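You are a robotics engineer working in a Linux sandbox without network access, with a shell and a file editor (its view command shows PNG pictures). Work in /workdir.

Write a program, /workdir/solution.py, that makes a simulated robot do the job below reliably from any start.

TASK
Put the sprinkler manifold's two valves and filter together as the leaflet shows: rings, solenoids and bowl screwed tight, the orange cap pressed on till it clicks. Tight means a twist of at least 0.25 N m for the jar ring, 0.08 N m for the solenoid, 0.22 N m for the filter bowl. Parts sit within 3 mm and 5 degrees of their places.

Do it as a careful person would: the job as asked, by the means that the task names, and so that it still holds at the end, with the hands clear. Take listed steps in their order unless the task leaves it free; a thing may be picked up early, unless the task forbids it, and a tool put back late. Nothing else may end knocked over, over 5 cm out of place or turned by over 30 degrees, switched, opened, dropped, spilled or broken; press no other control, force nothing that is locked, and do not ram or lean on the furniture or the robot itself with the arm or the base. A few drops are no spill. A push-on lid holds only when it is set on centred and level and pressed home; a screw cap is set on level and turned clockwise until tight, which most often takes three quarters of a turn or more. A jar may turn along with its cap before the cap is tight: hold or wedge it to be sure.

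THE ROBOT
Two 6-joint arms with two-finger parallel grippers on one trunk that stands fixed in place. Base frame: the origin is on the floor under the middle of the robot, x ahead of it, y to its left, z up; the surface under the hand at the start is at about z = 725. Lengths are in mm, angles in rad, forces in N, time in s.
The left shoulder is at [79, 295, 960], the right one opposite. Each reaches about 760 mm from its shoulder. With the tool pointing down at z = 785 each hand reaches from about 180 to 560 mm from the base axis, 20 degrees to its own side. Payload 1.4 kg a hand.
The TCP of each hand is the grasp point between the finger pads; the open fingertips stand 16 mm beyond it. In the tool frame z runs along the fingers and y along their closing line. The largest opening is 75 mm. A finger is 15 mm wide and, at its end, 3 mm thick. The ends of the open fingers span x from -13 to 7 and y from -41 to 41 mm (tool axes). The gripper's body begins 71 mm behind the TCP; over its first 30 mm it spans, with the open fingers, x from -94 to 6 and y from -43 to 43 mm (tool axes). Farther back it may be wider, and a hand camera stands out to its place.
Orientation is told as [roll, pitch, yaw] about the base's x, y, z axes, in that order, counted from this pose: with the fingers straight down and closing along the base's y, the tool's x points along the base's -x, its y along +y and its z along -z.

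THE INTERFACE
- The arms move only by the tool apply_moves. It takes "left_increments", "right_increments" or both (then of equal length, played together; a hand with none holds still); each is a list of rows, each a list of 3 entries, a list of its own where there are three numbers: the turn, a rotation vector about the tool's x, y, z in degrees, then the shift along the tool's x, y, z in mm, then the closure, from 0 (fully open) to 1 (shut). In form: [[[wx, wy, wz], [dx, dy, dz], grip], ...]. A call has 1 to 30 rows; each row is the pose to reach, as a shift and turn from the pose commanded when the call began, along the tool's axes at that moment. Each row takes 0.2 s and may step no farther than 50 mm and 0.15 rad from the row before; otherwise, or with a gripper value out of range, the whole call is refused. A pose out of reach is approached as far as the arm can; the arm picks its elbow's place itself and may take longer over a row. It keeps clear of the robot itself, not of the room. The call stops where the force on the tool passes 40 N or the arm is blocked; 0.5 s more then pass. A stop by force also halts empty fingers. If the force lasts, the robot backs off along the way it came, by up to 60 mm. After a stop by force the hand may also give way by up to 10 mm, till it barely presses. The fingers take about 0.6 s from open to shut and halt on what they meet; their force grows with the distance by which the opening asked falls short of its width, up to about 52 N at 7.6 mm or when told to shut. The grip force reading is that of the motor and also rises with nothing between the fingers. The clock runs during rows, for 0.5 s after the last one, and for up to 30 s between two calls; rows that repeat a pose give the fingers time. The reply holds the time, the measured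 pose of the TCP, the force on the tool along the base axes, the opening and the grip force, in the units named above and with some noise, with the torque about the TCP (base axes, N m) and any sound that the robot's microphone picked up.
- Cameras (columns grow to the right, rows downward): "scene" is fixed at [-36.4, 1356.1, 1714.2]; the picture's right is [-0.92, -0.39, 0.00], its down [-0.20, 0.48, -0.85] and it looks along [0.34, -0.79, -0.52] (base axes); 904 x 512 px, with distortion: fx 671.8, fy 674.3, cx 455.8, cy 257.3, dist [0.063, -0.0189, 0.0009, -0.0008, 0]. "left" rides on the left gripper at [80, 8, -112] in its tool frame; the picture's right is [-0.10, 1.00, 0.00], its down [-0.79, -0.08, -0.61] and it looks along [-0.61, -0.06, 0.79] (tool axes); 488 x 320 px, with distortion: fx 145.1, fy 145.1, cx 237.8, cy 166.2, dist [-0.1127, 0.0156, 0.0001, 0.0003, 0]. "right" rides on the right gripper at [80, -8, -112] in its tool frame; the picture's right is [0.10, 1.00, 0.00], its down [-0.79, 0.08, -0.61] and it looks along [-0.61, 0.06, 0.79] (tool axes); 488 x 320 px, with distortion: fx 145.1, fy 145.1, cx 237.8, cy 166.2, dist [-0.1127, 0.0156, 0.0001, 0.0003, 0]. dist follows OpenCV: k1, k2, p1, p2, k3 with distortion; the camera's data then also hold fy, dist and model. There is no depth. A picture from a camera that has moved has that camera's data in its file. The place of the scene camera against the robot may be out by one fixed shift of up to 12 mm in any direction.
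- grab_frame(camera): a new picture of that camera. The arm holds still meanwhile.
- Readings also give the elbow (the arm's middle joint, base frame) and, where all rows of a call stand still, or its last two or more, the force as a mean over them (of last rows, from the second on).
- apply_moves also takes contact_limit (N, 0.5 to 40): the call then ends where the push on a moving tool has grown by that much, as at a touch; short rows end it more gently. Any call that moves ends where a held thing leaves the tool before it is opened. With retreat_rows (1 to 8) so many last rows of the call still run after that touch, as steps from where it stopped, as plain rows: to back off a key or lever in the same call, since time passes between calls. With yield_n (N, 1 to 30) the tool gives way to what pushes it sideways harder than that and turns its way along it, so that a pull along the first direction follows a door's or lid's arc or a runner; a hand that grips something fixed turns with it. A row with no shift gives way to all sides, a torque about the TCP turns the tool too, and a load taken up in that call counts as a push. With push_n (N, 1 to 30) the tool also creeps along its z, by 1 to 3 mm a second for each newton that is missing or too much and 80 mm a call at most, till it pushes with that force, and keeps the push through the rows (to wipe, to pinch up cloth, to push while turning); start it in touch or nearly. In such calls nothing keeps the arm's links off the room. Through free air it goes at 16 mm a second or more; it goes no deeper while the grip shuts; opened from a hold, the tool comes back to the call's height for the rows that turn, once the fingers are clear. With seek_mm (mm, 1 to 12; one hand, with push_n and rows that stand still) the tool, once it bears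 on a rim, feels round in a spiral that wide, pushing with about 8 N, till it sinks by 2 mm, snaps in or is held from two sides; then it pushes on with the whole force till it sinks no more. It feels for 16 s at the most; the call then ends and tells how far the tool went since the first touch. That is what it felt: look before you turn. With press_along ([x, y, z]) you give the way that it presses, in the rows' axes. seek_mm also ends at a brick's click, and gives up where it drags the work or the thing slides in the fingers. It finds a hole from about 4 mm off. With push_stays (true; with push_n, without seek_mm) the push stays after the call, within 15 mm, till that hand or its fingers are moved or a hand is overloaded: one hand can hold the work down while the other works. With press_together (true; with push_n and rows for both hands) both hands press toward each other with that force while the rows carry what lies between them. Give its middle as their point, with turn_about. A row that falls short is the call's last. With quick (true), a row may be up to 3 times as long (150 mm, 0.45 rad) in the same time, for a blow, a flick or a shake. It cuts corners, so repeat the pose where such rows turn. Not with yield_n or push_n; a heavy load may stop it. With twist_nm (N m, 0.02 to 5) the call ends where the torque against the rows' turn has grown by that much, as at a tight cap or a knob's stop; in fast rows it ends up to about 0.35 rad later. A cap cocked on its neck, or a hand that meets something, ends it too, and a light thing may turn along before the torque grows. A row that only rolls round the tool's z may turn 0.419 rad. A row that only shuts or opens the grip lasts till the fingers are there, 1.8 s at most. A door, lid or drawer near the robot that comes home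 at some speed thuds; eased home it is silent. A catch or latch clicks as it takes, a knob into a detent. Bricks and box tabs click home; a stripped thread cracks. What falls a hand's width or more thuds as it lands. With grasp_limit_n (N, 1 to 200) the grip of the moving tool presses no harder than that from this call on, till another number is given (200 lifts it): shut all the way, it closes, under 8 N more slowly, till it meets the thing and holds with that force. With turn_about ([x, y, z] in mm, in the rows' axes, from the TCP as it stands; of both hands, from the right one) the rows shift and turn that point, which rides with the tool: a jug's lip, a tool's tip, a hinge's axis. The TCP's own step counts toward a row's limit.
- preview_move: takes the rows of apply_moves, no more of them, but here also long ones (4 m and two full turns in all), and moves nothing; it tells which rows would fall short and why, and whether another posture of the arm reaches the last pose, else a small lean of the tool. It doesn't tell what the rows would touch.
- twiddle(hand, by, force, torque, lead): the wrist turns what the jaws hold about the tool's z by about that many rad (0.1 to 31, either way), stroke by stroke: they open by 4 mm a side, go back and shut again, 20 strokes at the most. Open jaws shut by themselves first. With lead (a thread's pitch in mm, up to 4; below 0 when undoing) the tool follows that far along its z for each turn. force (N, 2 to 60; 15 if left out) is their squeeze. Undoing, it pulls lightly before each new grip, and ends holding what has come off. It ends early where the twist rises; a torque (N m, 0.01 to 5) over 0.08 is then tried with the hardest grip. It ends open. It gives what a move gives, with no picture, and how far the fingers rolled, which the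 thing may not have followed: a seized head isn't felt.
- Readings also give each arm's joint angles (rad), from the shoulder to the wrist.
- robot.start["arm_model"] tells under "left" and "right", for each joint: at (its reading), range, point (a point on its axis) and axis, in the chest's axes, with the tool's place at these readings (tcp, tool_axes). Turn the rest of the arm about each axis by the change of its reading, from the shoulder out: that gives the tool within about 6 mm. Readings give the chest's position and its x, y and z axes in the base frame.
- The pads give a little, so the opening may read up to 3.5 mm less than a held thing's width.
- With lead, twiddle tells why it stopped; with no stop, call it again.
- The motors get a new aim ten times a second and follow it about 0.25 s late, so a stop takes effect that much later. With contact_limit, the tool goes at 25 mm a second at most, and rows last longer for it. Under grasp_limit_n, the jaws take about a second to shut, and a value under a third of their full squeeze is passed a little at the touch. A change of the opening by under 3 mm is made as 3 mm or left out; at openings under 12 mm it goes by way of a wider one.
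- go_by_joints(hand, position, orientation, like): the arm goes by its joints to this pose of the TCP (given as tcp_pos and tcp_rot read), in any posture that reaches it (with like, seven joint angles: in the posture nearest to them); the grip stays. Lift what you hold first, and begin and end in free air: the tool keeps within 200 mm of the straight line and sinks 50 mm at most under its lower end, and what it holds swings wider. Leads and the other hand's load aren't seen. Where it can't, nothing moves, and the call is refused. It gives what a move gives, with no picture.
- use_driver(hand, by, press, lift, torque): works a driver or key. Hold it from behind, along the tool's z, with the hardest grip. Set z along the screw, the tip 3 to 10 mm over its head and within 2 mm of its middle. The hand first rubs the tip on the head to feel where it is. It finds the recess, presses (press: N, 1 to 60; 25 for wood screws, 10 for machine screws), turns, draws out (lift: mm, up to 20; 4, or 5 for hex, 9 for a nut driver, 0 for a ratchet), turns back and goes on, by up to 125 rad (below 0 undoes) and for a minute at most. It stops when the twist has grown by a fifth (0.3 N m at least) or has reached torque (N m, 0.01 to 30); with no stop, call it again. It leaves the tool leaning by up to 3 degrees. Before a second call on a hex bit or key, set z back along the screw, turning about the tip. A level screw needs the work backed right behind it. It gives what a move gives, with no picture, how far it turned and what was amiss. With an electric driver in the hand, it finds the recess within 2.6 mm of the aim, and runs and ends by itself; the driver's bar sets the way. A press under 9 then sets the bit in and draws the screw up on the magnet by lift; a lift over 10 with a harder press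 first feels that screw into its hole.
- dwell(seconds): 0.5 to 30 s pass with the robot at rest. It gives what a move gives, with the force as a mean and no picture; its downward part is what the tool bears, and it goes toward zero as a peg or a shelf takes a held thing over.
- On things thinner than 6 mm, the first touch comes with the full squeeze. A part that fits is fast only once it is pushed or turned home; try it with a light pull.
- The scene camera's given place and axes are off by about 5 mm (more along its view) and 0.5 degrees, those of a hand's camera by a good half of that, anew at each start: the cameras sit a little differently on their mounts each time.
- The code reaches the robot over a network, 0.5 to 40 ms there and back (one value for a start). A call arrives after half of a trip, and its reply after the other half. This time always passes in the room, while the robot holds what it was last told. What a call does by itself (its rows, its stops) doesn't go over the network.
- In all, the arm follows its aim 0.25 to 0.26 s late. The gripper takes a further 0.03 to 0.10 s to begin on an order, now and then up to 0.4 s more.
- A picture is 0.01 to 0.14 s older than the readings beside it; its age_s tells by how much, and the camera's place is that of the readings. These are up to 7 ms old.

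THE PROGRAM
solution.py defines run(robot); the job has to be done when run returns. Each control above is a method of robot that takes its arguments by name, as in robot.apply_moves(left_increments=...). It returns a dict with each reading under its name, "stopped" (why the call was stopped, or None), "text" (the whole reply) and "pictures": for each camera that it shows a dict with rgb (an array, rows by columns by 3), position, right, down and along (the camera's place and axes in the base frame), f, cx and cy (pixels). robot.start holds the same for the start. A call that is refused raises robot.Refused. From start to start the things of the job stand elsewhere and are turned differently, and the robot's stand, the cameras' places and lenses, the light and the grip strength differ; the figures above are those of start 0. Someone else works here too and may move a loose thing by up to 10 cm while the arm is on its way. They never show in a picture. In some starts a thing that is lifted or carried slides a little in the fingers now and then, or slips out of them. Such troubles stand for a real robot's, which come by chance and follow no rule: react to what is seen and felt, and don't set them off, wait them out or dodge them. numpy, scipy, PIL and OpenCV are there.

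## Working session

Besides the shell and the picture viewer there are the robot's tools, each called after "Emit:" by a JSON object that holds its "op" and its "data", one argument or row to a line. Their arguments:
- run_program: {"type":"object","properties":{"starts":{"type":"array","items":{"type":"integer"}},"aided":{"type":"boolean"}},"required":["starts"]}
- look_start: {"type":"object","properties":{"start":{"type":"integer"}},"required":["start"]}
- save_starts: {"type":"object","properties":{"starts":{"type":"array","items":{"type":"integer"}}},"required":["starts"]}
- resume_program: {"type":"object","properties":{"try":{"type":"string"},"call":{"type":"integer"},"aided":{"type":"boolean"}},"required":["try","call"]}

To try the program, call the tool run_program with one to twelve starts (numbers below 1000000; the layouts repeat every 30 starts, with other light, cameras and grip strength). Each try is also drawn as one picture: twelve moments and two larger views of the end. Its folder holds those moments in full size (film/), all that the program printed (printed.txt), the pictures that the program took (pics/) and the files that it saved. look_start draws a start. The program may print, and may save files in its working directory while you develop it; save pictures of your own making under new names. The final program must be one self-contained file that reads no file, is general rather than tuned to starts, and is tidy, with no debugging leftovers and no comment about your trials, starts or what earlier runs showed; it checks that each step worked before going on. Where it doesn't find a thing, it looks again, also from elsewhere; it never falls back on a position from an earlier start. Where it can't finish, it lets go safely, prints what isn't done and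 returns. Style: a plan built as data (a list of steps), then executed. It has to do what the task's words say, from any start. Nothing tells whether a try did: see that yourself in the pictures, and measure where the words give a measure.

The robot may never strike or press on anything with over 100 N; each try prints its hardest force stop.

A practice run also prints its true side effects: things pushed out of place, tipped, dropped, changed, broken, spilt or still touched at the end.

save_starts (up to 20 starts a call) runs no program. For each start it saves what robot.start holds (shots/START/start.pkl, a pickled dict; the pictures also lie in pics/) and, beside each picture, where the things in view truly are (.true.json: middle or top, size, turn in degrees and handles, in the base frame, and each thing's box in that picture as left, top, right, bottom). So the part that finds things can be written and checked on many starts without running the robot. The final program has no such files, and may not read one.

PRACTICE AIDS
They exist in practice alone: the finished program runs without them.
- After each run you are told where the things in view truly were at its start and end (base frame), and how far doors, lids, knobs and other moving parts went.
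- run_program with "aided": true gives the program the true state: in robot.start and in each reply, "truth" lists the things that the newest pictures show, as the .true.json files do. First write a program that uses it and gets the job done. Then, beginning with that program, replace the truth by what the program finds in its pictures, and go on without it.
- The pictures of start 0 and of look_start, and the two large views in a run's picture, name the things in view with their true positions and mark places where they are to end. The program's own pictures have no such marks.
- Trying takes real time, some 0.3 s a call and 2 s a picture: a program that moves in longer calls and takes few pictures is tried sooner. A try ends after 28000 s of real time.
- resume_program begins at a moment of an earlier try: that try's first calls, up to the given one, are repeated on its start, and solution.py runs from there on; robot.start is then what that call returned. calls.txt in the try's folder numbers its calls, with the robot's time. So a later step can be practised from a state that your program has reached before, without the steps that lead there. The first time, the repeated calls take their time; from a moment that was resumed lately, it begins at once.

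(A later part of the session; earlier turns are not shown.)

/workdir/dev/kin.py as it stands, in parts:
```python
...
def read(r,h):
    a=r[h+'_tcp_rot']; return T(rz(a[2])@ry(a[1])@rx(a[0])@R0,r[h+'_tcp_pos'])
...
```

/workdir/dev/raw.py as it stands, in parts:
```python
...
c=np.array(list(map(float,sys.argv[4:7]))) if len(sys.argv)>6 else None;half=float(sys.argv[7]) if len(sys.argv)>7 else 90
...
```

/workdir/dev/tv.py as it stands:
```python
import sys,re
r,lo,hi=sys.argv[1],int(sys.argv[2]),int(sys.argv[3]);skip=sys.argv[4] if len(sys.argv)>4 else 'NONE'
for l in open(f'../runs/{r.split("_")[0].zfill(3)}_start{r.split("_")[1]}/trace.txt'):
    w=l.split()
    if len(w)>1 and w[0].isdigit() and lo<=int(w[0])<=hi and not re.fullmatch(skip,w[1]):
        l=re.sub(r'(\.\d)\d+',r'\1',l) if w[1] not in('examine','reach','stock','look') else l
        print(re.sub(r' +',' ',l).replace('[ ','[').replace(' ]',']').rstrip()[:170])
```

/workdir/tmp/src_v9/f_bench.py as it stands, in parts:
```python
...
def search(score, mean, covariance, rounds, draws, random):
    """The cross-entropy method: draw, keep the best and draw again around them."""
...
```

```bash
cd /workdir
python - <<'EOF'
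import glob,re
for f in sorted(glob.glob('/workdir/runs/027_*/trace.txt')):
    L=open(f).read().splitlines();out=[];cur=None
    for l in L:
        if ' plan plunger' in l: plan=re.findall(r"\('(\w)\w+', (-?\d+), ([\d.-]+)",l)
        if ' touch ' in l:
            if '(0, 3.2)' in l: cur=[plan[0],int(l.split()[0]),[]];out.append(cur)
            cur[2].append(l)
        if 'TROUBLE plunger' in l and 'Blocked' in l: cur.append('FAIL')
    print(f.split('/')[3][9:],[(c[0],c[1],len(c[2]),*c[3:]) for c in out])
EOF
```

```text
100 [(('l', '55', '25.9'), 512, 2), (('r', '55', '25.9'), 551, 3)]
104 [(('r', '55', '25.9'), 653, 15, 'FAIL'), (('l', '55', '25.9'), 749, 3), (('r', '55', '25.9'), 789, 2)]
109 [(('r', '55', '25.9'), 609, 2), (('r', '55', '25.9'), 650, 3)]
110 []
112 [(('l', '55', '25.9'), 510, 3), (('r', '55', '25.9'), 551, 15, 'FAIL'), (('l', '55', '25.9'), 648, 2)]
114 [(('l', '55', '25.9'), 534, 12), (('r', '55', '25.9'), 613, 2)]
116 [(('r', '35', '24.7'), 502, 2), (('r', '35', '24.7'), 543, 2)]
118 [(('r', '55', '25.9'), 573, 2), (('r', '35', '24.7'), 608, 5)]
119 [(('r', '55', '25.9'), 508, 2), (('r', '55', '25.9'), 545, 2)]
93 [(('r', '55', '25.9'), 541, 15, 'FAIL'), (('l', '55', '25.9'), 637, 2), (('r', '35', '24.7'), 675, 2)]
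97 [(('l', '55', '25.9'), 487, 2), (('r', '55', '25.9'), 524, 15, 'FAIL'), (('l', '55', '25.9'), 621, 3)]
99 [(('l', '55', '25.9'), 508, 3), (('r', '55', '25.9'), 551, 7)]
```

```bash
cd /workdir; python - <<'EOF'
import re
for s,a,b in ((104,640,725),(112,538,622),(93,528,612),(97,511,596),(114,522,590)):
    L=[l for l in open(f'runs/027_start{s}/trace.txt').read().splitlines() if l.split()[0].isdigit() and a<=int(l.split()[0])<=b]
    print('==',s)
    for l in L:
        if re.search(' hold | shut | entry ',l): print('  ',re.sub(r'\s+',' ',l)[:130])
    T=[list(map(float,re.findall(r'-?\d+\.\d*',l.split('[')[-2])[:3])) if 'np.' not in l and False else None for l in L if ' touch ' in l]
    o=[]
    for l in L:
        if ' touch ' in l:
            m=re.findall(r'\[([^\]]*)\]',l);v=[float(x) for x in m[-2].split()];o.append(f"({v[0]:.1f},{v[1]:.1f},{v[2]:.1f})")
    print('   ',' '.join(o))
EOF
grep -n -A4 -E "^(PLUNGER|BONNET) " src/c_model.py
```

```text
== 104
   642 hold [14. 8. 9. 7. 7. 7. 7.] [ 0.1 -0.15 0.58 -0.04]
   646 hold [ 4. -2. -2. -1. -1. -1. -2.] [ 0.03 -0.5 0.69 -0.29]
   650 entry [ 0.04 -0.94 84.43 -0.15 -0.08] lag [0.93 0.83 0.12]
   712 hold [ 3. -0. -1. -3. -3. -2. -2.] [ 0.05 -0.92 0.07 -0.64]
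    (-2.0,1.5,75.2) (0.3,0.9,74.0) (0.5,1.1,73.5) (-0.2,0.8,73.9) (-0.3,-0.4,73.7) (-1.1,0.2,73.5) (-1.4,-0.8,73.7) (0.5,0.1,73.6) (-1.1,-0.8,73.5) (-3.0,-1.1,73.3) (0.6,0.7,73.1) (0.8,-0.3,73.2) (0.8,0.9,73.3) (0.0,-1.2,73.8) (-0.6,-1.1,73.5)
== 112
   538 hold [8. 3. 3. 3. 3. 4. 3.] [ 0.14 -0.1 0.35 -0.57]
   543 hold [ 5. -0. -1. 1. -1. -1. -2.] [0.06 0.45 0.78 0.04]
   547 entry [ 0.27 1.47 85.85 -0.07 0.12] lag [ 1.05 -0.84 -0.71]
   611 hold [8. 1. 2. 3. 3. 3. 3.] [-0.05 -0.94 0.15 -0.51]
    (-1.5,1.4,74.8) (0.5,-0.3,73.0) (0.5,-0.8,73.4) (0.4,-1.3,73.3) (0.3,-1.4,73.1) (-0.6,-0.5,72.8) (-1.0,-2.1,73.3) (-1.9,-0.9,72.8) (-0.6,1.4,72.5) (0.5,-0.3,72.8) (1.4,1.5,73.5) (0.5,-0.2,73.3) (-0.6,-1.2,73.0) (-1.4,-2.1,72.6) (-2.4,-1.8,72.9)
== 93
   529 hold [11. 5. 5. 5. 5. 5. 5.] [0.03 0.44 0.63 0.1 ]
   535 hold [ 8. 2. 3. 2. -0. -0. 1.] [ 0.11 0.01 0.85 -0.25]
   538 entry [-0.16 -0.24 85.83 -0.08 -0.25] lag [ 0.76 0.41 -0.59]
   601 hold [ 5. 2. 1. -1. -1. -1. -1.] [ 0.06 -0.77 -0.01 -0.47]
    (-1.4,2.0,76.0) (0.0,0.5,75.0) (-0.3,0.4,74.8) (-1.3,1.0,74.8) (-0.0,-0.5,74.7) (-0.5,-1.5,74.5) (-1.3,-0.4,74.6) (1.8,-0.2,74.0) (-1.5,-0.0,74.3) (-2.7,-1.2,74.5) (0.2,1.5,74.4) (1.3,0.8,74.3) (0.1,-0.3,74.3) (-2.2,0.4,74.4) (1.6,1.4,74.2)
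== 97
   513 hold [16. 11. 11. 11. 11. 10. 11.] [-0.31 -0.8 -0.3 0.36]
   517 hold [7. 1. 1. 2. 0. 1. 1.] [-0.08 -0.17 0.3 0.2 ]
   521 entry [ 0.17 -0.05 85.24 0.03 -0.26] lag [ 1.79 -0.1 -0.87]
   583 hold [9. 2. 3. 3. 3. 3. 3.] [-0.03 -0.56 0.36 -0.2 ]
    (-2.5,1.3,75.2) (0.1,-0.2,73.6) (0.2,0.8,73.2) (-0.4,-0.7,73.2) (-1.2,-1.4,73.7) (1.4,-0.4,73.2) (-1.3,-1.4,72.9) (-1.6,-0.8,73.4) (0.6,0.8,72.9) (-1.1,-1.0,73.7) (-1.8,-0.9,73.5) (1.1,0.2,73.3) (-1.9,-0.3,73.5) (1.0,1.5,72.8) (-1.0,-1.1,73.2)
== 114
   527 hold [8. 2. 3. 1. 0. 1. 2.] [ 0. 0.2 -0.27 0.25]
   530 entry [-0.24 -0.1 85.64 0.02 -0.05] lag [ 0.97 -2.23 -0.84]
    (0.4,2.8,74.7) (1.3,-0.8,73.4) (0.5,-0.8,73.0) (-0.4,-0.3,73.0) (-1.0,-0.4,72.9) (-1.4,0.8,72.6) (-2.5,0.3,72.9) (0.3,0.6,72.9) (1.4,0.5,72.6) (-1.2,1.0,72.7) (-2.4,2.5,72.7) (5.1,-1.3,71.8)
90:BONNET = Kind("bonnet", 2, Lathe([
91-    (0, 20, SHADE), (13, 20), (13, 0, GREY), (20.9, 0), (20.9, 6), (16.3, 6), (16.3, 28.3),
92-    (12.4, 28.3), (12.4, 46), (8.2, 46, SHADE), (8.2, 37, HOLE), (0, 37)]),
93-    ((16.3, 6, 28.3), (12.4, 28.3, 46)), 30)
94-RING = Kind("jar ring", 2, Lathe([
--
97:PLUNGER = Kind("plunger", 2, Lathe([
98-    (0, 0, STEEL), (3, 0), (4, 1, MIRROR), (4, 29, STEEL), (3, 30), (0, 30)], 16),
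99-    ((4, 1, 29),), 45, True, outline=.4)
100-SOLENOID = Kind("solenoid", 2, Lathe([
101-    (0, 6, HOLE), (4.4, 6), (4.4, 0, BLACK), (7.4, 0), (7.4, 8.5), (12.55, 8.5),
```

```bash
cd /workdir; python - <<'EOF'
import glob,re
for f in sorted(glob.glob('/workdir/runs/02[4-7]_*/trace.txt')):
    L=open(f).read().splitlines();out=[];cur=None;plan=None
    for l in L:
        if ' plan plunger' in l: plan=re.findall(r"\('(\w)\w+', (-?\d+), ([\d.-]+)",l)
        if ' touch ' in l and plan:
            if '(0, 3.2)' in l: cur=[plan[0][0]+plan[0][1],[]];out.append(cur)
            m=re.findall(r'\[([^\]]*)\]',l);v=[float(x) for x in m[-2].split()]
            if cur: cur[1].append(v)
    if out: print(f.split('/')[3].replace('_start',':'),' | '.join(f"{c[0]} ({c[1][0][0]:.1f},{c[1][0][1]:.1f}) "+' '.join(f'{v[2]:.1f}' for v in c[1][:4])+(f' ..{c[1][-1][2]:.1f}' if len(c[1])>4 else '') for c in out))
EOF
```

```text
025:31 r55 (-0.4,2.8) 79.0 77.2 75.0 | r55 (2.4,2.5) 80.7 75.3
026:61 r55 (1.6,3.5) 79.9 78.5 76.0 | r55 (-0.1,3.9) 78.6 73.2
026:65 l55 (1.0,2.1) 79.2 75.3 | r55 (0.0,2.5) 79.2 73.5
026:66 r55 (-2.1,0.9) 75.8 74.3 74.3 74.5 ..73.2 | r55 (0.7,5.3) 80.9 76.3
026:69 l55 (1.1,1.5) 79.4 76.1 | r55 (-0.3,4.2) 79.8 74.6
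026:72 r55 (-0.4,2.9) 78.5 74.8 | r55 (0.0,4.3) 79.7 74.6
026:73 r55 (-1.6,1.6) 75.2 72.9 72.8 73.0 ..72.6 | r55 (-0.3,2.2) 79.3 74.7
026:75 l55 (4.0,2.7) 80.6 76.1 | r55 (-1.2,0.8) 75.1 74.0 73.8 73.4 ..73.3 | l55 (1.5,1.8) 77.7 73.6
026:76 l55 (3.5,1.6) 79.4 75.1 | r35 (-0.6,2.1) 75.5 74.1 73.9 73.7 ..72.9
026:77 r35 (-1.4,1.2) 76.0 74.5 77.8 74.7 | r35 (0.2,4.0) 79.4 74.6
026:78 r55 (1.3,3.9) 80.2 78.4 76.0 | r55 (-0.6,2.1) 79.1 75.1
027:100 l55 (1.6,1.7) 79.7 74.6 | r55 (-1.4,4.5) 79.7 79.5 77.0
027:104 r55 (-2.0,1.5) 75.2 74.0 73.5 73.9 ..73.5 | l55 (5.2,1.9) 81.1 78.7 76.0 | r55 (1.9,4.2) 80.2 75.4
027:109 r55 (2.1,3.0) 80.4 77.8 | r55 (-2.4,2.0) 76.3 78.1 74.2
027:112 l55 (3.7,1.2) 80.7 78.6 77.8 | r55 (-1.5,1.4) 74.8 73.0 73.4 73.3 ..72.9 | l55 (4.7,1.1) 80.2 75.8
027:114 l55 (0.4,2.8) 74.7 73.4 73.0 73.0 ..71.8 | r55 (1.2,3.7) 81.0 76.0
027:116 r35 (0.8,2.9) 79.8 75.0 | r35 (1.9,3.3) 80.4 75.4
027:118 r55 (-0.2,3.5) 79.8 76.2 | r35 (-1.2,1.4) 75.3 73.2 73.4 73.3 ..72.6
027:119 r55 (0.5,4.7) 80.1 74.7 | r55 (1.0,3.7) 80.3 75.0
027:93 r55 (-1.4,2.0) 76.0 75.0 74.8 74.8 ..74.2 | l55 (4.4,0.6) 80.3 75.0 | r35 (-0.8,3.1) 79.7 74.7
027:97 l55 (1.5,0.9) 78.9 75.1 | r55 (-2.5,1.3) 75.2 73.6 73.2 73.2 ..73.2 | l55 (2.7,2.4) 80.2 78.6 77.5
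027:99 l55 (3.7,1.2) 80.5 78.9 76.2 | r55 (-2.3,1.0) 75.6 73.8 74.2 73.8 ..74.5
```

```bash
cd /workdir; python - <<'EOF'
import glob,re,collections
R=collections.defaultdict(list);N=collections.Counter();E=collections.defaultdict(list)
for f in sorted(glob.glob('/workdir/runs/02[2-8]_*/trace.txt')):
    L=open(f).read().splitlines();kind=None;n=0
    for i,l in enumerate(L):
        if ' BEGIN ' in l: kind=' '.join(l.split()[3:5]);kind=kind.replace(' middle','').replace(' right','')
        if ' plan ' in l:
            if n: E[kind].append(n)
            n=0
        if ' entry ' in l: n+=1
        if ' STEP ' in l and n: E[kind].append(n);n=0
        if re.match(r'\d+ hold ',l):
            k=len(re.findall(r'-?\d+\.',l.split(']')[0]))
            if k>=10 and 'gasket' not in kind:
                N[kind]+=1;m=re.search(r'tilt (\d+) (\d+)',L[i+1])
                v=[float(x) for x in re.findall(r'\[([^\]]*)\]',l)[-1].split()]
                if 'SLID' in l and abs(v[0])+abs(v[1])>0: R[kind].append((f.split('/')[3][:3]+':'+f.split('/')[3][9:]+':'+l.split()[0],[round(x) for x in v],m and m.groups()))
for k in N: print(k,N[k],R[k][:14])
for k in E: print(k,sorted(collections.Counter(E[k]).items()))
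EOF
grep -n 'note("hold' src/i_skills.py
```

```text
spring 13 [('023:26:175', [3, -2, 0, -3], ('7', '4')), ('024:35:163', [-1, 5, -1, -2], ('3', '5')), ('027:114:135', [4, -4, 0, -4], None)]
plunger 21 [('023:2:531', [-2, -4, 0, -2], ('3', '1')), ('023:21:522', [13, 0, 0, -2], ('12', '1')), ('024:31:578', [-11, -2, 0, -3], ('13', '1')), ('024:38:614', [0, 1, 0, 5], ('1', '164')), ('024:56:561', [1, -4, 0, -5], ('1', '1'))]
orange cap 73 [('023:10:1143', [11, -1, 0, 1], ('4', '172')), ('023:10:1223', [11, -1, 0, 1], ('3', '172')), ('023:10:1301', [10, -1, 0, 1], ('2', '172')), ('023:10:1542', [11, -1, 0, 0], ('4', '172')), ('023:14:1247', [11, -1, 0, 1], ('3', '172')), ('023:3:1352', [10, -1, 0, 0], ('2', '172')), ('023:3:1448', [-10, -1, 0, 1], ('17', '7')), ('023:3:1458', [-11, -1, 0, -1], ('1', '10')), ('024:53:1156', [-19, -1, 0, 0], ('27', '10')), ('026:73:1242', [12, -3, 0, 0], ('11', '7'))]
filter bowl 8 [('026:78:993', [-4, 0, 0, -1], ('8', '4'))]
solenoid 13 []
filter screen 38 [('023:27:906', [5, -1, 1, -2], ('3', '5')), ('024:30:953', [3, -2, 0, -2], ('7', '10')), ('024:37:1192', [-8, 1, 1, -2], ('9', '3')), ('024:37:1199', [-6, -1, 0, 0], ('7', '7')), ('024:38:1053', [4, 0, 0, 0], ('1', '3')), ('026:72:910', [3, -1, 0, -1], ('1', '2')), ('026:72:916', [-5, -2, 0, 0], ('4', '4')), ('026:73:1045', [4, -1, 0, -1], ('2', '4')), ('026:75:998', [3, 2, 0, 1], ('1', '3')), ('026:76:960', [-4, -4, 1, -1], ('1', '175')), ('026:78:937', [-3, 3, 0, -3], ('5', '7')), ('027:104:1196', [6, -1, 0, 0], None), ('027:104:1215', [-13, 1, 0, -2], None), ('027:114:1003', [2, 3, 0, 1], None)]
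jar ring 7 [('026:86:269', [2, -2, -1, -3], ('6', '8')), ('026:88:497', [1, -3, 0, 1], ('2', '2')), ('026:88:574', [7, 2, -1, -1], ('1', '4'))]
diaphragm 8 [('027:109:128', [-2, 2, 1, -6], None)]
bonnet 1 []
diaphragm [(1, 93), (2, 3), (5, 1)]
spring [(1, 91), (2, 3)]
bonnet [(1, 89), (2, 1)]
jar ring [(1, 91), (2, 1), (3, 1), (5, 2)]
plunger [(1, 73), (2, 7), (4, 1)]
solenoid [(1, 74)]
gasket filter [(1, 47), (5, 1)]
filter screen [(1, 37), (2, 12), (4, 1), (5, 1)]
filter bowl [(1, 29), (2, 1), (3, 1), (4, 1), (5, 14)]
orange cap [(1, 26), (2, 4), (3, 2), (5, 1)]
141:    note("hold", np.array([f[0] for f in fits]).round(), "SLID" if slid else "", untwist(arm.hold @ inverse(arm.holds[0]), 8 * Z)[[1, 3, 4, 5]] * [57, 1, 1, 1])  #dbg
```

```bash
cd /workdir; python - <<'EOF'
import glob,re,collections
for f in sorted(glob.glob('/workdir/runs/02[2-8]_*/trace.txt')):
    L=open(f).read().splitlines();kind=None;n=0;E=[];scr=None
    for l in L:
        if 'STEP filter screen' in l: scr=l.split('[')[1].split(']')[0].split()
        if (' plan ' in l or ' STEP ' in l or ' BEGIN ' in l) and n: E.append((kind,n));n=0
        if ' BEGIN ' in l: kind=l.split()[4]
        if ' entry ' in l: n+=1
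    o=[f'{k}{n}' for k,n in E if k in('bowl','cap')]
    if o and any(x[-1]!='1' for x in o): print(f.split('/')[3],scr,o)
EOF
cd dev; python tv.py 26_73 1225 1262 'look|miss' | cut -c1-130 | head -40
```

```text
023_start10 ['0.65', '0.57', '44.57'] ['bowl1', 'cap5', 'cap5', 'cap5', 'cap5', 'cap5', 'cap5']
023_start14 ['1.1', '2.19', '42.16'] ['bowl1', 'cap5', 'cap5', 'cap5', 'cap3']
023_start21 ['0.86', '0.64', '41.96'] ['bowl4', 'cap2']
023_start3 ['0.46', '0.54', '42.98'] ['bowl1', 'cap5', 'cap5', 'cap5', 'cap5', 'cap3']
024_start40 ['0.27', '1.34', '42.16'] ['bowl1', 'cap2']
024_start53 ['0.46', '0.39', '41.87'] ['bowl1', 'cap1', 'cap5', 'cap1']
026_start75 ['0.23', '0.4', '42.43'] ['bowl1', 'cap2']
027_start100 ['0.31', '1.01', '42.07'] ['bowl1', 'cap5', 'cap1']
027_start109 ['0.74', '3.15', '41.86'] ['bowl2', 'cap2']
027_start116 ['0.54', '0.72', '43.87'] ['bowl3', 'cap1']
1225 guide [-0.0 -0.2 -0.2] 0.7
1225 guide [-0.1 0.0 -0.1] 0.6
1225 hold [-3. -14. -13. -8. -8. -8. -8.] [0.1 -1.6 0.1 -0.7]
1225 held err [11.2 2.8 0.5] tilt 9 8
1230 guide [0.1 -0.4 -0.5] 0.6
1230 guide [-0.1 0.4 -0.5] 0.4
1230 hold [-4. -14. -14. -9. -9. -9. -9.] [0.0 -1.5 0.0 -0.5]
1230 held err [11.3 2.1 0.2] tilt 8 7
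1234 entry [-0.8 -0.8 136.8 -7.1 -4.1] lag [0.2 -0.5 -2.5]
1235 enter [-0.2 -0.4 128.2 0.0 -0.2] lag [1.0 0.2 -3.8]
1236 sink [-0.0 -0.4 127.7 0.0 -0.2] lag [1.0 0.1 -5.7]
1238 guide [0.0 -0.3 -0.1] 0.7
1238 guide [-0.1 0.4 -0.5] 0.4
1238 hold [-5. -15. -14. -9. -9. -9. -9.] [0.0 -1.3 0.0 -0.5]
1238 held err [10.3 2.2 0.0] tilt 0 1
1239 rocked [0.5 -0.4 128.3 -0.2 0.0] lag [0.2 -0.0 -7.1]
1240 sink [0.5 -0.5 128.1 -0.2 0.0] lag [0.5 0.1 -6.0]
1242 guide [0.0 -0.2 -0.2] 0.7
1242 guide [-0.0 0.5 -0.6] 0.4
1242 hold [-7. -10. -11. -7. -7. -7. -7. -9. -7. -4.] SLID [11.5 -2.5 0.0 -0.]
1242 held err [11.5 2.7 -0.2] tilt 11 7
1244 rocked [1.1 0.6 127.5 -0.4 -0.1] lag [-1.3 -0.8 -7.9]
1245 sink [1.4 0.4 127.8 -0.4 -0.2] lag [-0.3 -0.8 -5.7]
1247 press 5 [-0.8 0.0 -2.0] []
1248 press 10 [-1.5 -0.8 -4.3] []
1249 press 15 [-3.3 -1.8 -12.2] []
1250 press 20 [-4.7 -0.9 -17.1] ['heard: snap']
1256 examine orange cap (40,86,127.6) t1 q0.70 sh0.41 e1.10 TRUE t0 err(11.6,2.8,-0.4)
1256 STEP orange cap filter [0.2 0.7 120.1] 0
1258 wall 4623 robot 4369 cpu 163
```

```bash
cd /workdir/dev; n=$(grep -n "BEGIN 15" ../runs/027_start100/trace.txt | cut -d: -f2 | cut -d' ' -f1); python tv.py 27_100 $n 2000 'look|miss|guide|refit|press' | cut -c1-170 | head -48; echo; n=$(grep -n "BEGIN 15" ../runs/024_start53/trace.txt | cut -d: -f2 | cut -d' ' -f1); python tv.py 24_53 $n 2000 'look|miss|guide|refit|press|examine|reach' | cut -c1-170 | head -44
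```

```text
1118 look left share 0.49 fits 1 step [-0.08 0.2 0.22 2.6 -1.06 -0.6] man [1.07 0.27 -1.09]
1118 examine filter bowl (39,86,83.9) t1 q0.37 sh0.35 e1.10
1118 STEP filter bowl filter [0.5 1.0 38.1] 0
1118 BEGIN 15 orange cap filter t 0
1121 look right share 0.59 fits 1 step [0.15 0.39 -0.12 -0.32 -0.43 -0.09] man [1.05 0.26 -1.12]
1123 look right share 0.62 fits 1 step [0.22 0.35 0.19 -1.58 0.6 -0.41] man [0.97 0.25 -1.]
1123 examine orange cap (-170,-314,-4.2) t180 q0.71 sh0.56 e1.00
1123 STEP orange cap filter [451.0 179.9 -11.6] 0
1123 plan orange cap [('right', 140, 8.2, [0.0, 1.0, 0.0, 347.0, -71.5, 736.8]), ('right', 65, 4.0, [-0.0, -0.0, 1.0, 570.8, 81.6, 863.2])]
1126 look right share 0.69 fits 1 step [-0.08 -0.46 0.11 -0.81 1.2 0.57] man [0.97 0.21 -0.39]
1126 reach orange cap (-172,-313,-4.2) t180 q0.44 sh0.20 e1.00 rival1.0 d1.4
1126 refit orange cap 3 [0.0 -0.1 0. -0.4 -0.0 0.2] 0.4
1127 miss [-0.1 -0.2 -0.0 0.6 0.2 -0.6]
1128 shut 22.6 23.6 36.2
1129 look right share 0.66 fits 1 step [0.09 0.04 0.07 0.5 -0.07 0.87] man [0.94 0.17 -0.04]
1132 look right share 0.58 fits 1 step [0.11 -0.01 0.05 1.48 -0.29 -0.12] man [0.9 0.34 0.32]
1132 hold [-8. -14. -13. -13. -13. -14. -14.] [0.0 -0.1 -0.0 -0.0]
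1138 look right share 0.58 fits 1 step [0.09 0.12 0.14 0.37 -0.56 0.55] man [0.81 0.59 -0.06]
1140 look right share 0.63 fits 1 step [-0.03 0.31 -0.27 0.48 -1.01 -0.12] man [0.77 0.54 -0.46]
1140 examine orange cap (-188,-60,-0.2) t90 q0.75 sh0.41 e1.00
1140 STEP orange cap filter [270.3 89.9 -7.8] 0
1140 plan orange cap [('left', 80, 5.2, [-0.0, -0.0, 1.0, 571.4, 82.0, 863.2])]
1144 look left share 0.56 fits 1 step [-0.24 -0.09 0.15 1.45 -1.7 -0.49] man [0.94 0.06 -0.87]
1144 reach orange cap (-189,-61,-0.2) t90 q0.72 sh0.29 e1.00 rival1.3 d1.1
1144 TROUBLE orange cap Missed('the orange cap has moved') reach_for<take<bring
1147 look right share 0.58 fits 1 step [-0.05 0.16 -0. 0.03 -0.72 1.03] man [0.79 0.8 -0.48]
1149 look right share 0.63 fits 1 step [0. 0.24 -0.22 0.01 -0.47 -0.13] man [0.86 0.6 -1.03]
1149 examine orange cap (-188,-60,0.1) t90 q0.74 sh0.44 e1.00
1149 STEP orange cap filter [270.4 89.9 -7.4] 0
1149 plan orange cap [('right', 55, 8.2, [-0.0, -0.0, 1.0, 571.3, 81.5, 863.2])]
1152 look right share 0.57 fits 1 step [0.05 -0.12 -0.03 -1.13 0.27 -0.56] man [1.2 0.32 -1.2]
1152 reach orange cap (-189,-62,0.1) t90 q0.66 sh0.20 e1.00 rival0.9 d1.4
1152 refit orange cap 3 [0.0 0. -0.0 0.0 -0.1 0.0] 0.3
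1153 miss [0.0 0.2 -0.3 -0.3 -0.3 -0.0]
1154 shut 22.8 23.6 35.0
1155 look right share 0.57 fits 1 step [-0.03 -0.12 -0.09 -0.45 0.39 -0.23] man [1.21 0.28 -1.02]
1160 look right share 0.54 fits 1 step [0.2 -0.16 0.13 -0.2 0.45 -0.05] man [1.52 0.02 -1.52]
1161 look left share 0.51 fits 1 step [0.07 -0.17 0.44 -0.79 0.87 0.99] man [1.39 -0.02 -1.35]
1161 guide [-0.0 -0.0 -0.4] 0.6
1161 guide [-0.0 0.2 -0.3] 0.5
1161 hold [1. -15. -16. -5. -5. -5. -6.] [0.1 -1.0 -0.0 -0.6]
1162 miss [-0.5 -0.4 -0.2 3.3 -0.3 -1.5]
1163 miss [0.1 -0.0 -0.2 1.4 0.1 -0.0]
1164 miss [0.1 -0.0 -0.1 -0.9 0.1 0.4]
1165 miss [0.2 -0.1 -0.0 -0.1 0.7 4.2]
1166 look right share 0.53 fits 1 step [0.14 -0.04 0.41 -0.78 1.6 -0.98] man [1.38 -0.09 -1.64]
1167 look left share 0.51 fits 1 step [0.06 -0.01 0.03 -0.54 -0.33 -0.19] man [1.29 -0.08 -1.45]
1167 guide [0.1 -0.1 0.0] 0.5

1066 look left share 0.45 fits 1 step [-0.18 -0.23 -0.02 0.26 -2.06 -1.4] man [0.95 -0.25 -1.09]
1066 examine filter bowl (38,86,84.9) t1 q0.34 sh0.47 e1.10 TRUE t0 err(-7.9,0.9,-0.1)
1066 STEP filter bowl filter [0.4 1. 39.2] 0
1066 BEGIN 15 orange cap filter t 0
1069 look right share 0.58 fits 1 step [-0.05 0.67 0.5 -5.18 -0.54 0.05] man [0.93 -0.07 -1.33]
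1071 look right share 0.58 fits 1 step [0.14 0.6 0.14 -1.92 -1.03 -0.82] man [0.75 0.03 -0.88]
1071 examine orange cap (-157,-209,-0.1) t90 q0.80 sh0.38 e1.00 TRUE t90 err(-2.7,-0.5,-0.1)
1071 STEP orange cap filter [354.0 90. -7.7] 0
1071 plan orange cap [('right', -45, 3.0, [-0.0, 0.0, 1.0, 570.9, -18.3, 863.1])]
1074 look right share 0.58 fits 1 step [0.09 0.75 0.29 -3.36 1.32 -1.26] man [0.73 0.11 -0.99]
1074 reach orange cap (-155,-209,-0.1) t90 q0.78 sh0.37 e1.00 rival0.5 d1.5 TRUE t90 err(-1.2,-0.4,-0.1)
1074 refit orange cap 3 [-0.0 -0.2 0.0 -0.1 -0.0 0.2] 0.3
1075 miss [-0.1 0.2 0.1 -0. -1.9 -2.2]
1076 miss [-0.0 -0.0 -0.0 1.8 0.2 0.4]
1077 miss [-0.0 -0.2 -0.2 -0.3 -0.8 1.9]
1078 shut 23.0 23.6 33.6
1082 look right share 0.52 fits 1 step [0.12 -0.19 0.11 -0.98 -0.12 0.57] man [0.8 -0.12 -0.88]
1082 guide [0.2 -0.1 0.0] 0.0
1082 hold [-7. -14. -13. -11. -11. -11. -12.] [0.0 -0.3 -0.2 -0.1]
1082 held err [-6.2 0.7 5.0] tilt 4 5
1083 miss [-0.5 -0.0 -0.2 1.6 -3.7 -2.5]
1084 miss [0.0 -0.1 -0.1 0.7 -2.4 2.2]
1085 miss [-0.1 0.0 -0.0 0.3 -0.7 -1.3]
1086 miss [0.1 -0.0 -0.1 0.3 -0.0 0.7]
1087 look right share 0.52 fits 1 step [-0.02 -0.06 0.17 -0.98 1.2 -0.19] man [0.85 -0.25 -0.93]
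1087 guide [-0.1 -0.0 -0.0] 0.0
1087 hold [-6. -12. -11. -10. -11. -12. -12.] [0.1 -0.6 -0.3 -0.3]
1087 held err [-6.9 1.3 4.4] tilt 4 6
1088 miss [0.2 0.3 -0.2 0.4 -0.2 0.0]
1088 entry [-2.0 1.1 134.9 -3.8 2.2] lag [2.3 -3.9 -1.0]
1089 enter [1.6 -0.2 128.0 -0.3 0.4] lag [0.2 -3.9 -3.2]
1090 sink [0.8 0.6 127.7 -0.3 0.4] lag [0.0 -4.3 -4.8]
1091 look right share 0.52 fits 1 step [0.03 -0.21 -0.09 0.3 -0.46 0.55] man [0.87 -0.34 -0.86]
1091 guide [-0.0 0. -0.] 0.0
1091 hold [-6. -15. -13. -10. -10. -11. -12.] [0.0 -0.8 -0.2 -0.3]
1091 held err [-6.6 1. 3.9] tilt 1 2
1091 put back a move is out of reach
1095 look right share 0.58 fits 1 step [0.05 0.77 0.15 -3.32 0.77 -1.52] man [0.83 -0.28 -0.95]
1095 hold [-9. -16. -15. -10. -11. -11. -12.] [-0.0 -0.0 0.0 -0.0]
1095 held err [-7.6 -1.2 -0.9] tilt 89 88
1099 TROUBLE orange cap Trouble('a move is out of reach') check_reach<through<play<lower<insert<put_in<bring<bring
1101 look right share 0.57 fits 1 step [-0.11 0.44 -0.14 -1.22 2.02 -0.11] man [0.47 1.07 -1.48]
1103 look right share 0.56 fits 1 step [0.12 0.49 -0.29 -1.85 -2.6 -1.04] man [0.35 0.61 -0.48]
1103 examine orange cap (-154,-207,-0.0) t90 q0.80 sh0.39 e1.00 TRUE t90 err(-3.8,-0.0,-0.0)
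```

```bash
cd /workdir; ls src dev | head -150; wc -l src/*.py
```

```text
dev:
__pycache__
ba.py
build.py
cases.py
dry.py
e1.py
e2.py
e23.py
e3.py
e30.py
e4.py
ed.py
exp.py
gs.sh
gx.py
harness.py
job.py
kin.py
leaf.py
lint.py
mock.py
model.py
pack.py
q.py
raw.py
rig.py
sv.py
t1.py
t10.py
t11.py
t12.py
t13.py
t14.py
t15.py
t16.py
t17.py
t18.py
t19.py
t2.py
t20.py
t21.py
t22.py
t23.py
t24.py
t25.py
t26.py
t3.py
t30.py
t31.py
t32.py
t33.py
t34.py
t35.py
t4.py
t40.py
t41.py
t42.py
t43.py
t44.py
t45.py
t46.py
t47.py
t48.py
t49.py
t5.py
t50.py
t51.py
t52.py
t53.py
t54.py
t55.py
t6.py
t60.py
t61.py
t62.py
t63.py
t64.py
t65.py
t66.py
t67.py
t68.py
t69.py
t7.py
t70.py
t71.py
t72.py
t8.py
t80.py
t81.py
t82.py
t83.py
t84.py
t85.py
t86.py
t87.py
t88.py
t89.py
t9.py
t90.py
t91.py
t92.py
tr.py
tt.py
tv.py
util.py
vis.py

src:
a_geometry.py
b_shapes.py
c_model.py
d_vision.py
e_arm.py
f_bench.py
g_finding.py
h_plan.py
i_skills.py
j_fitting.py
k_job.py
   126 src/a_geometry.py
   146 src/b_shapes.py
   137 src/c_model.py
   162 src/d_vision.py
   324 src/e_arm.py
   317 src/f_bench.py
   305 src/g_finding.py
   289 src/h_plan.py
   174 src/i_skills.py
   394 src/j_fitting.py
   223 src/k_job.py
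  2597 total
```

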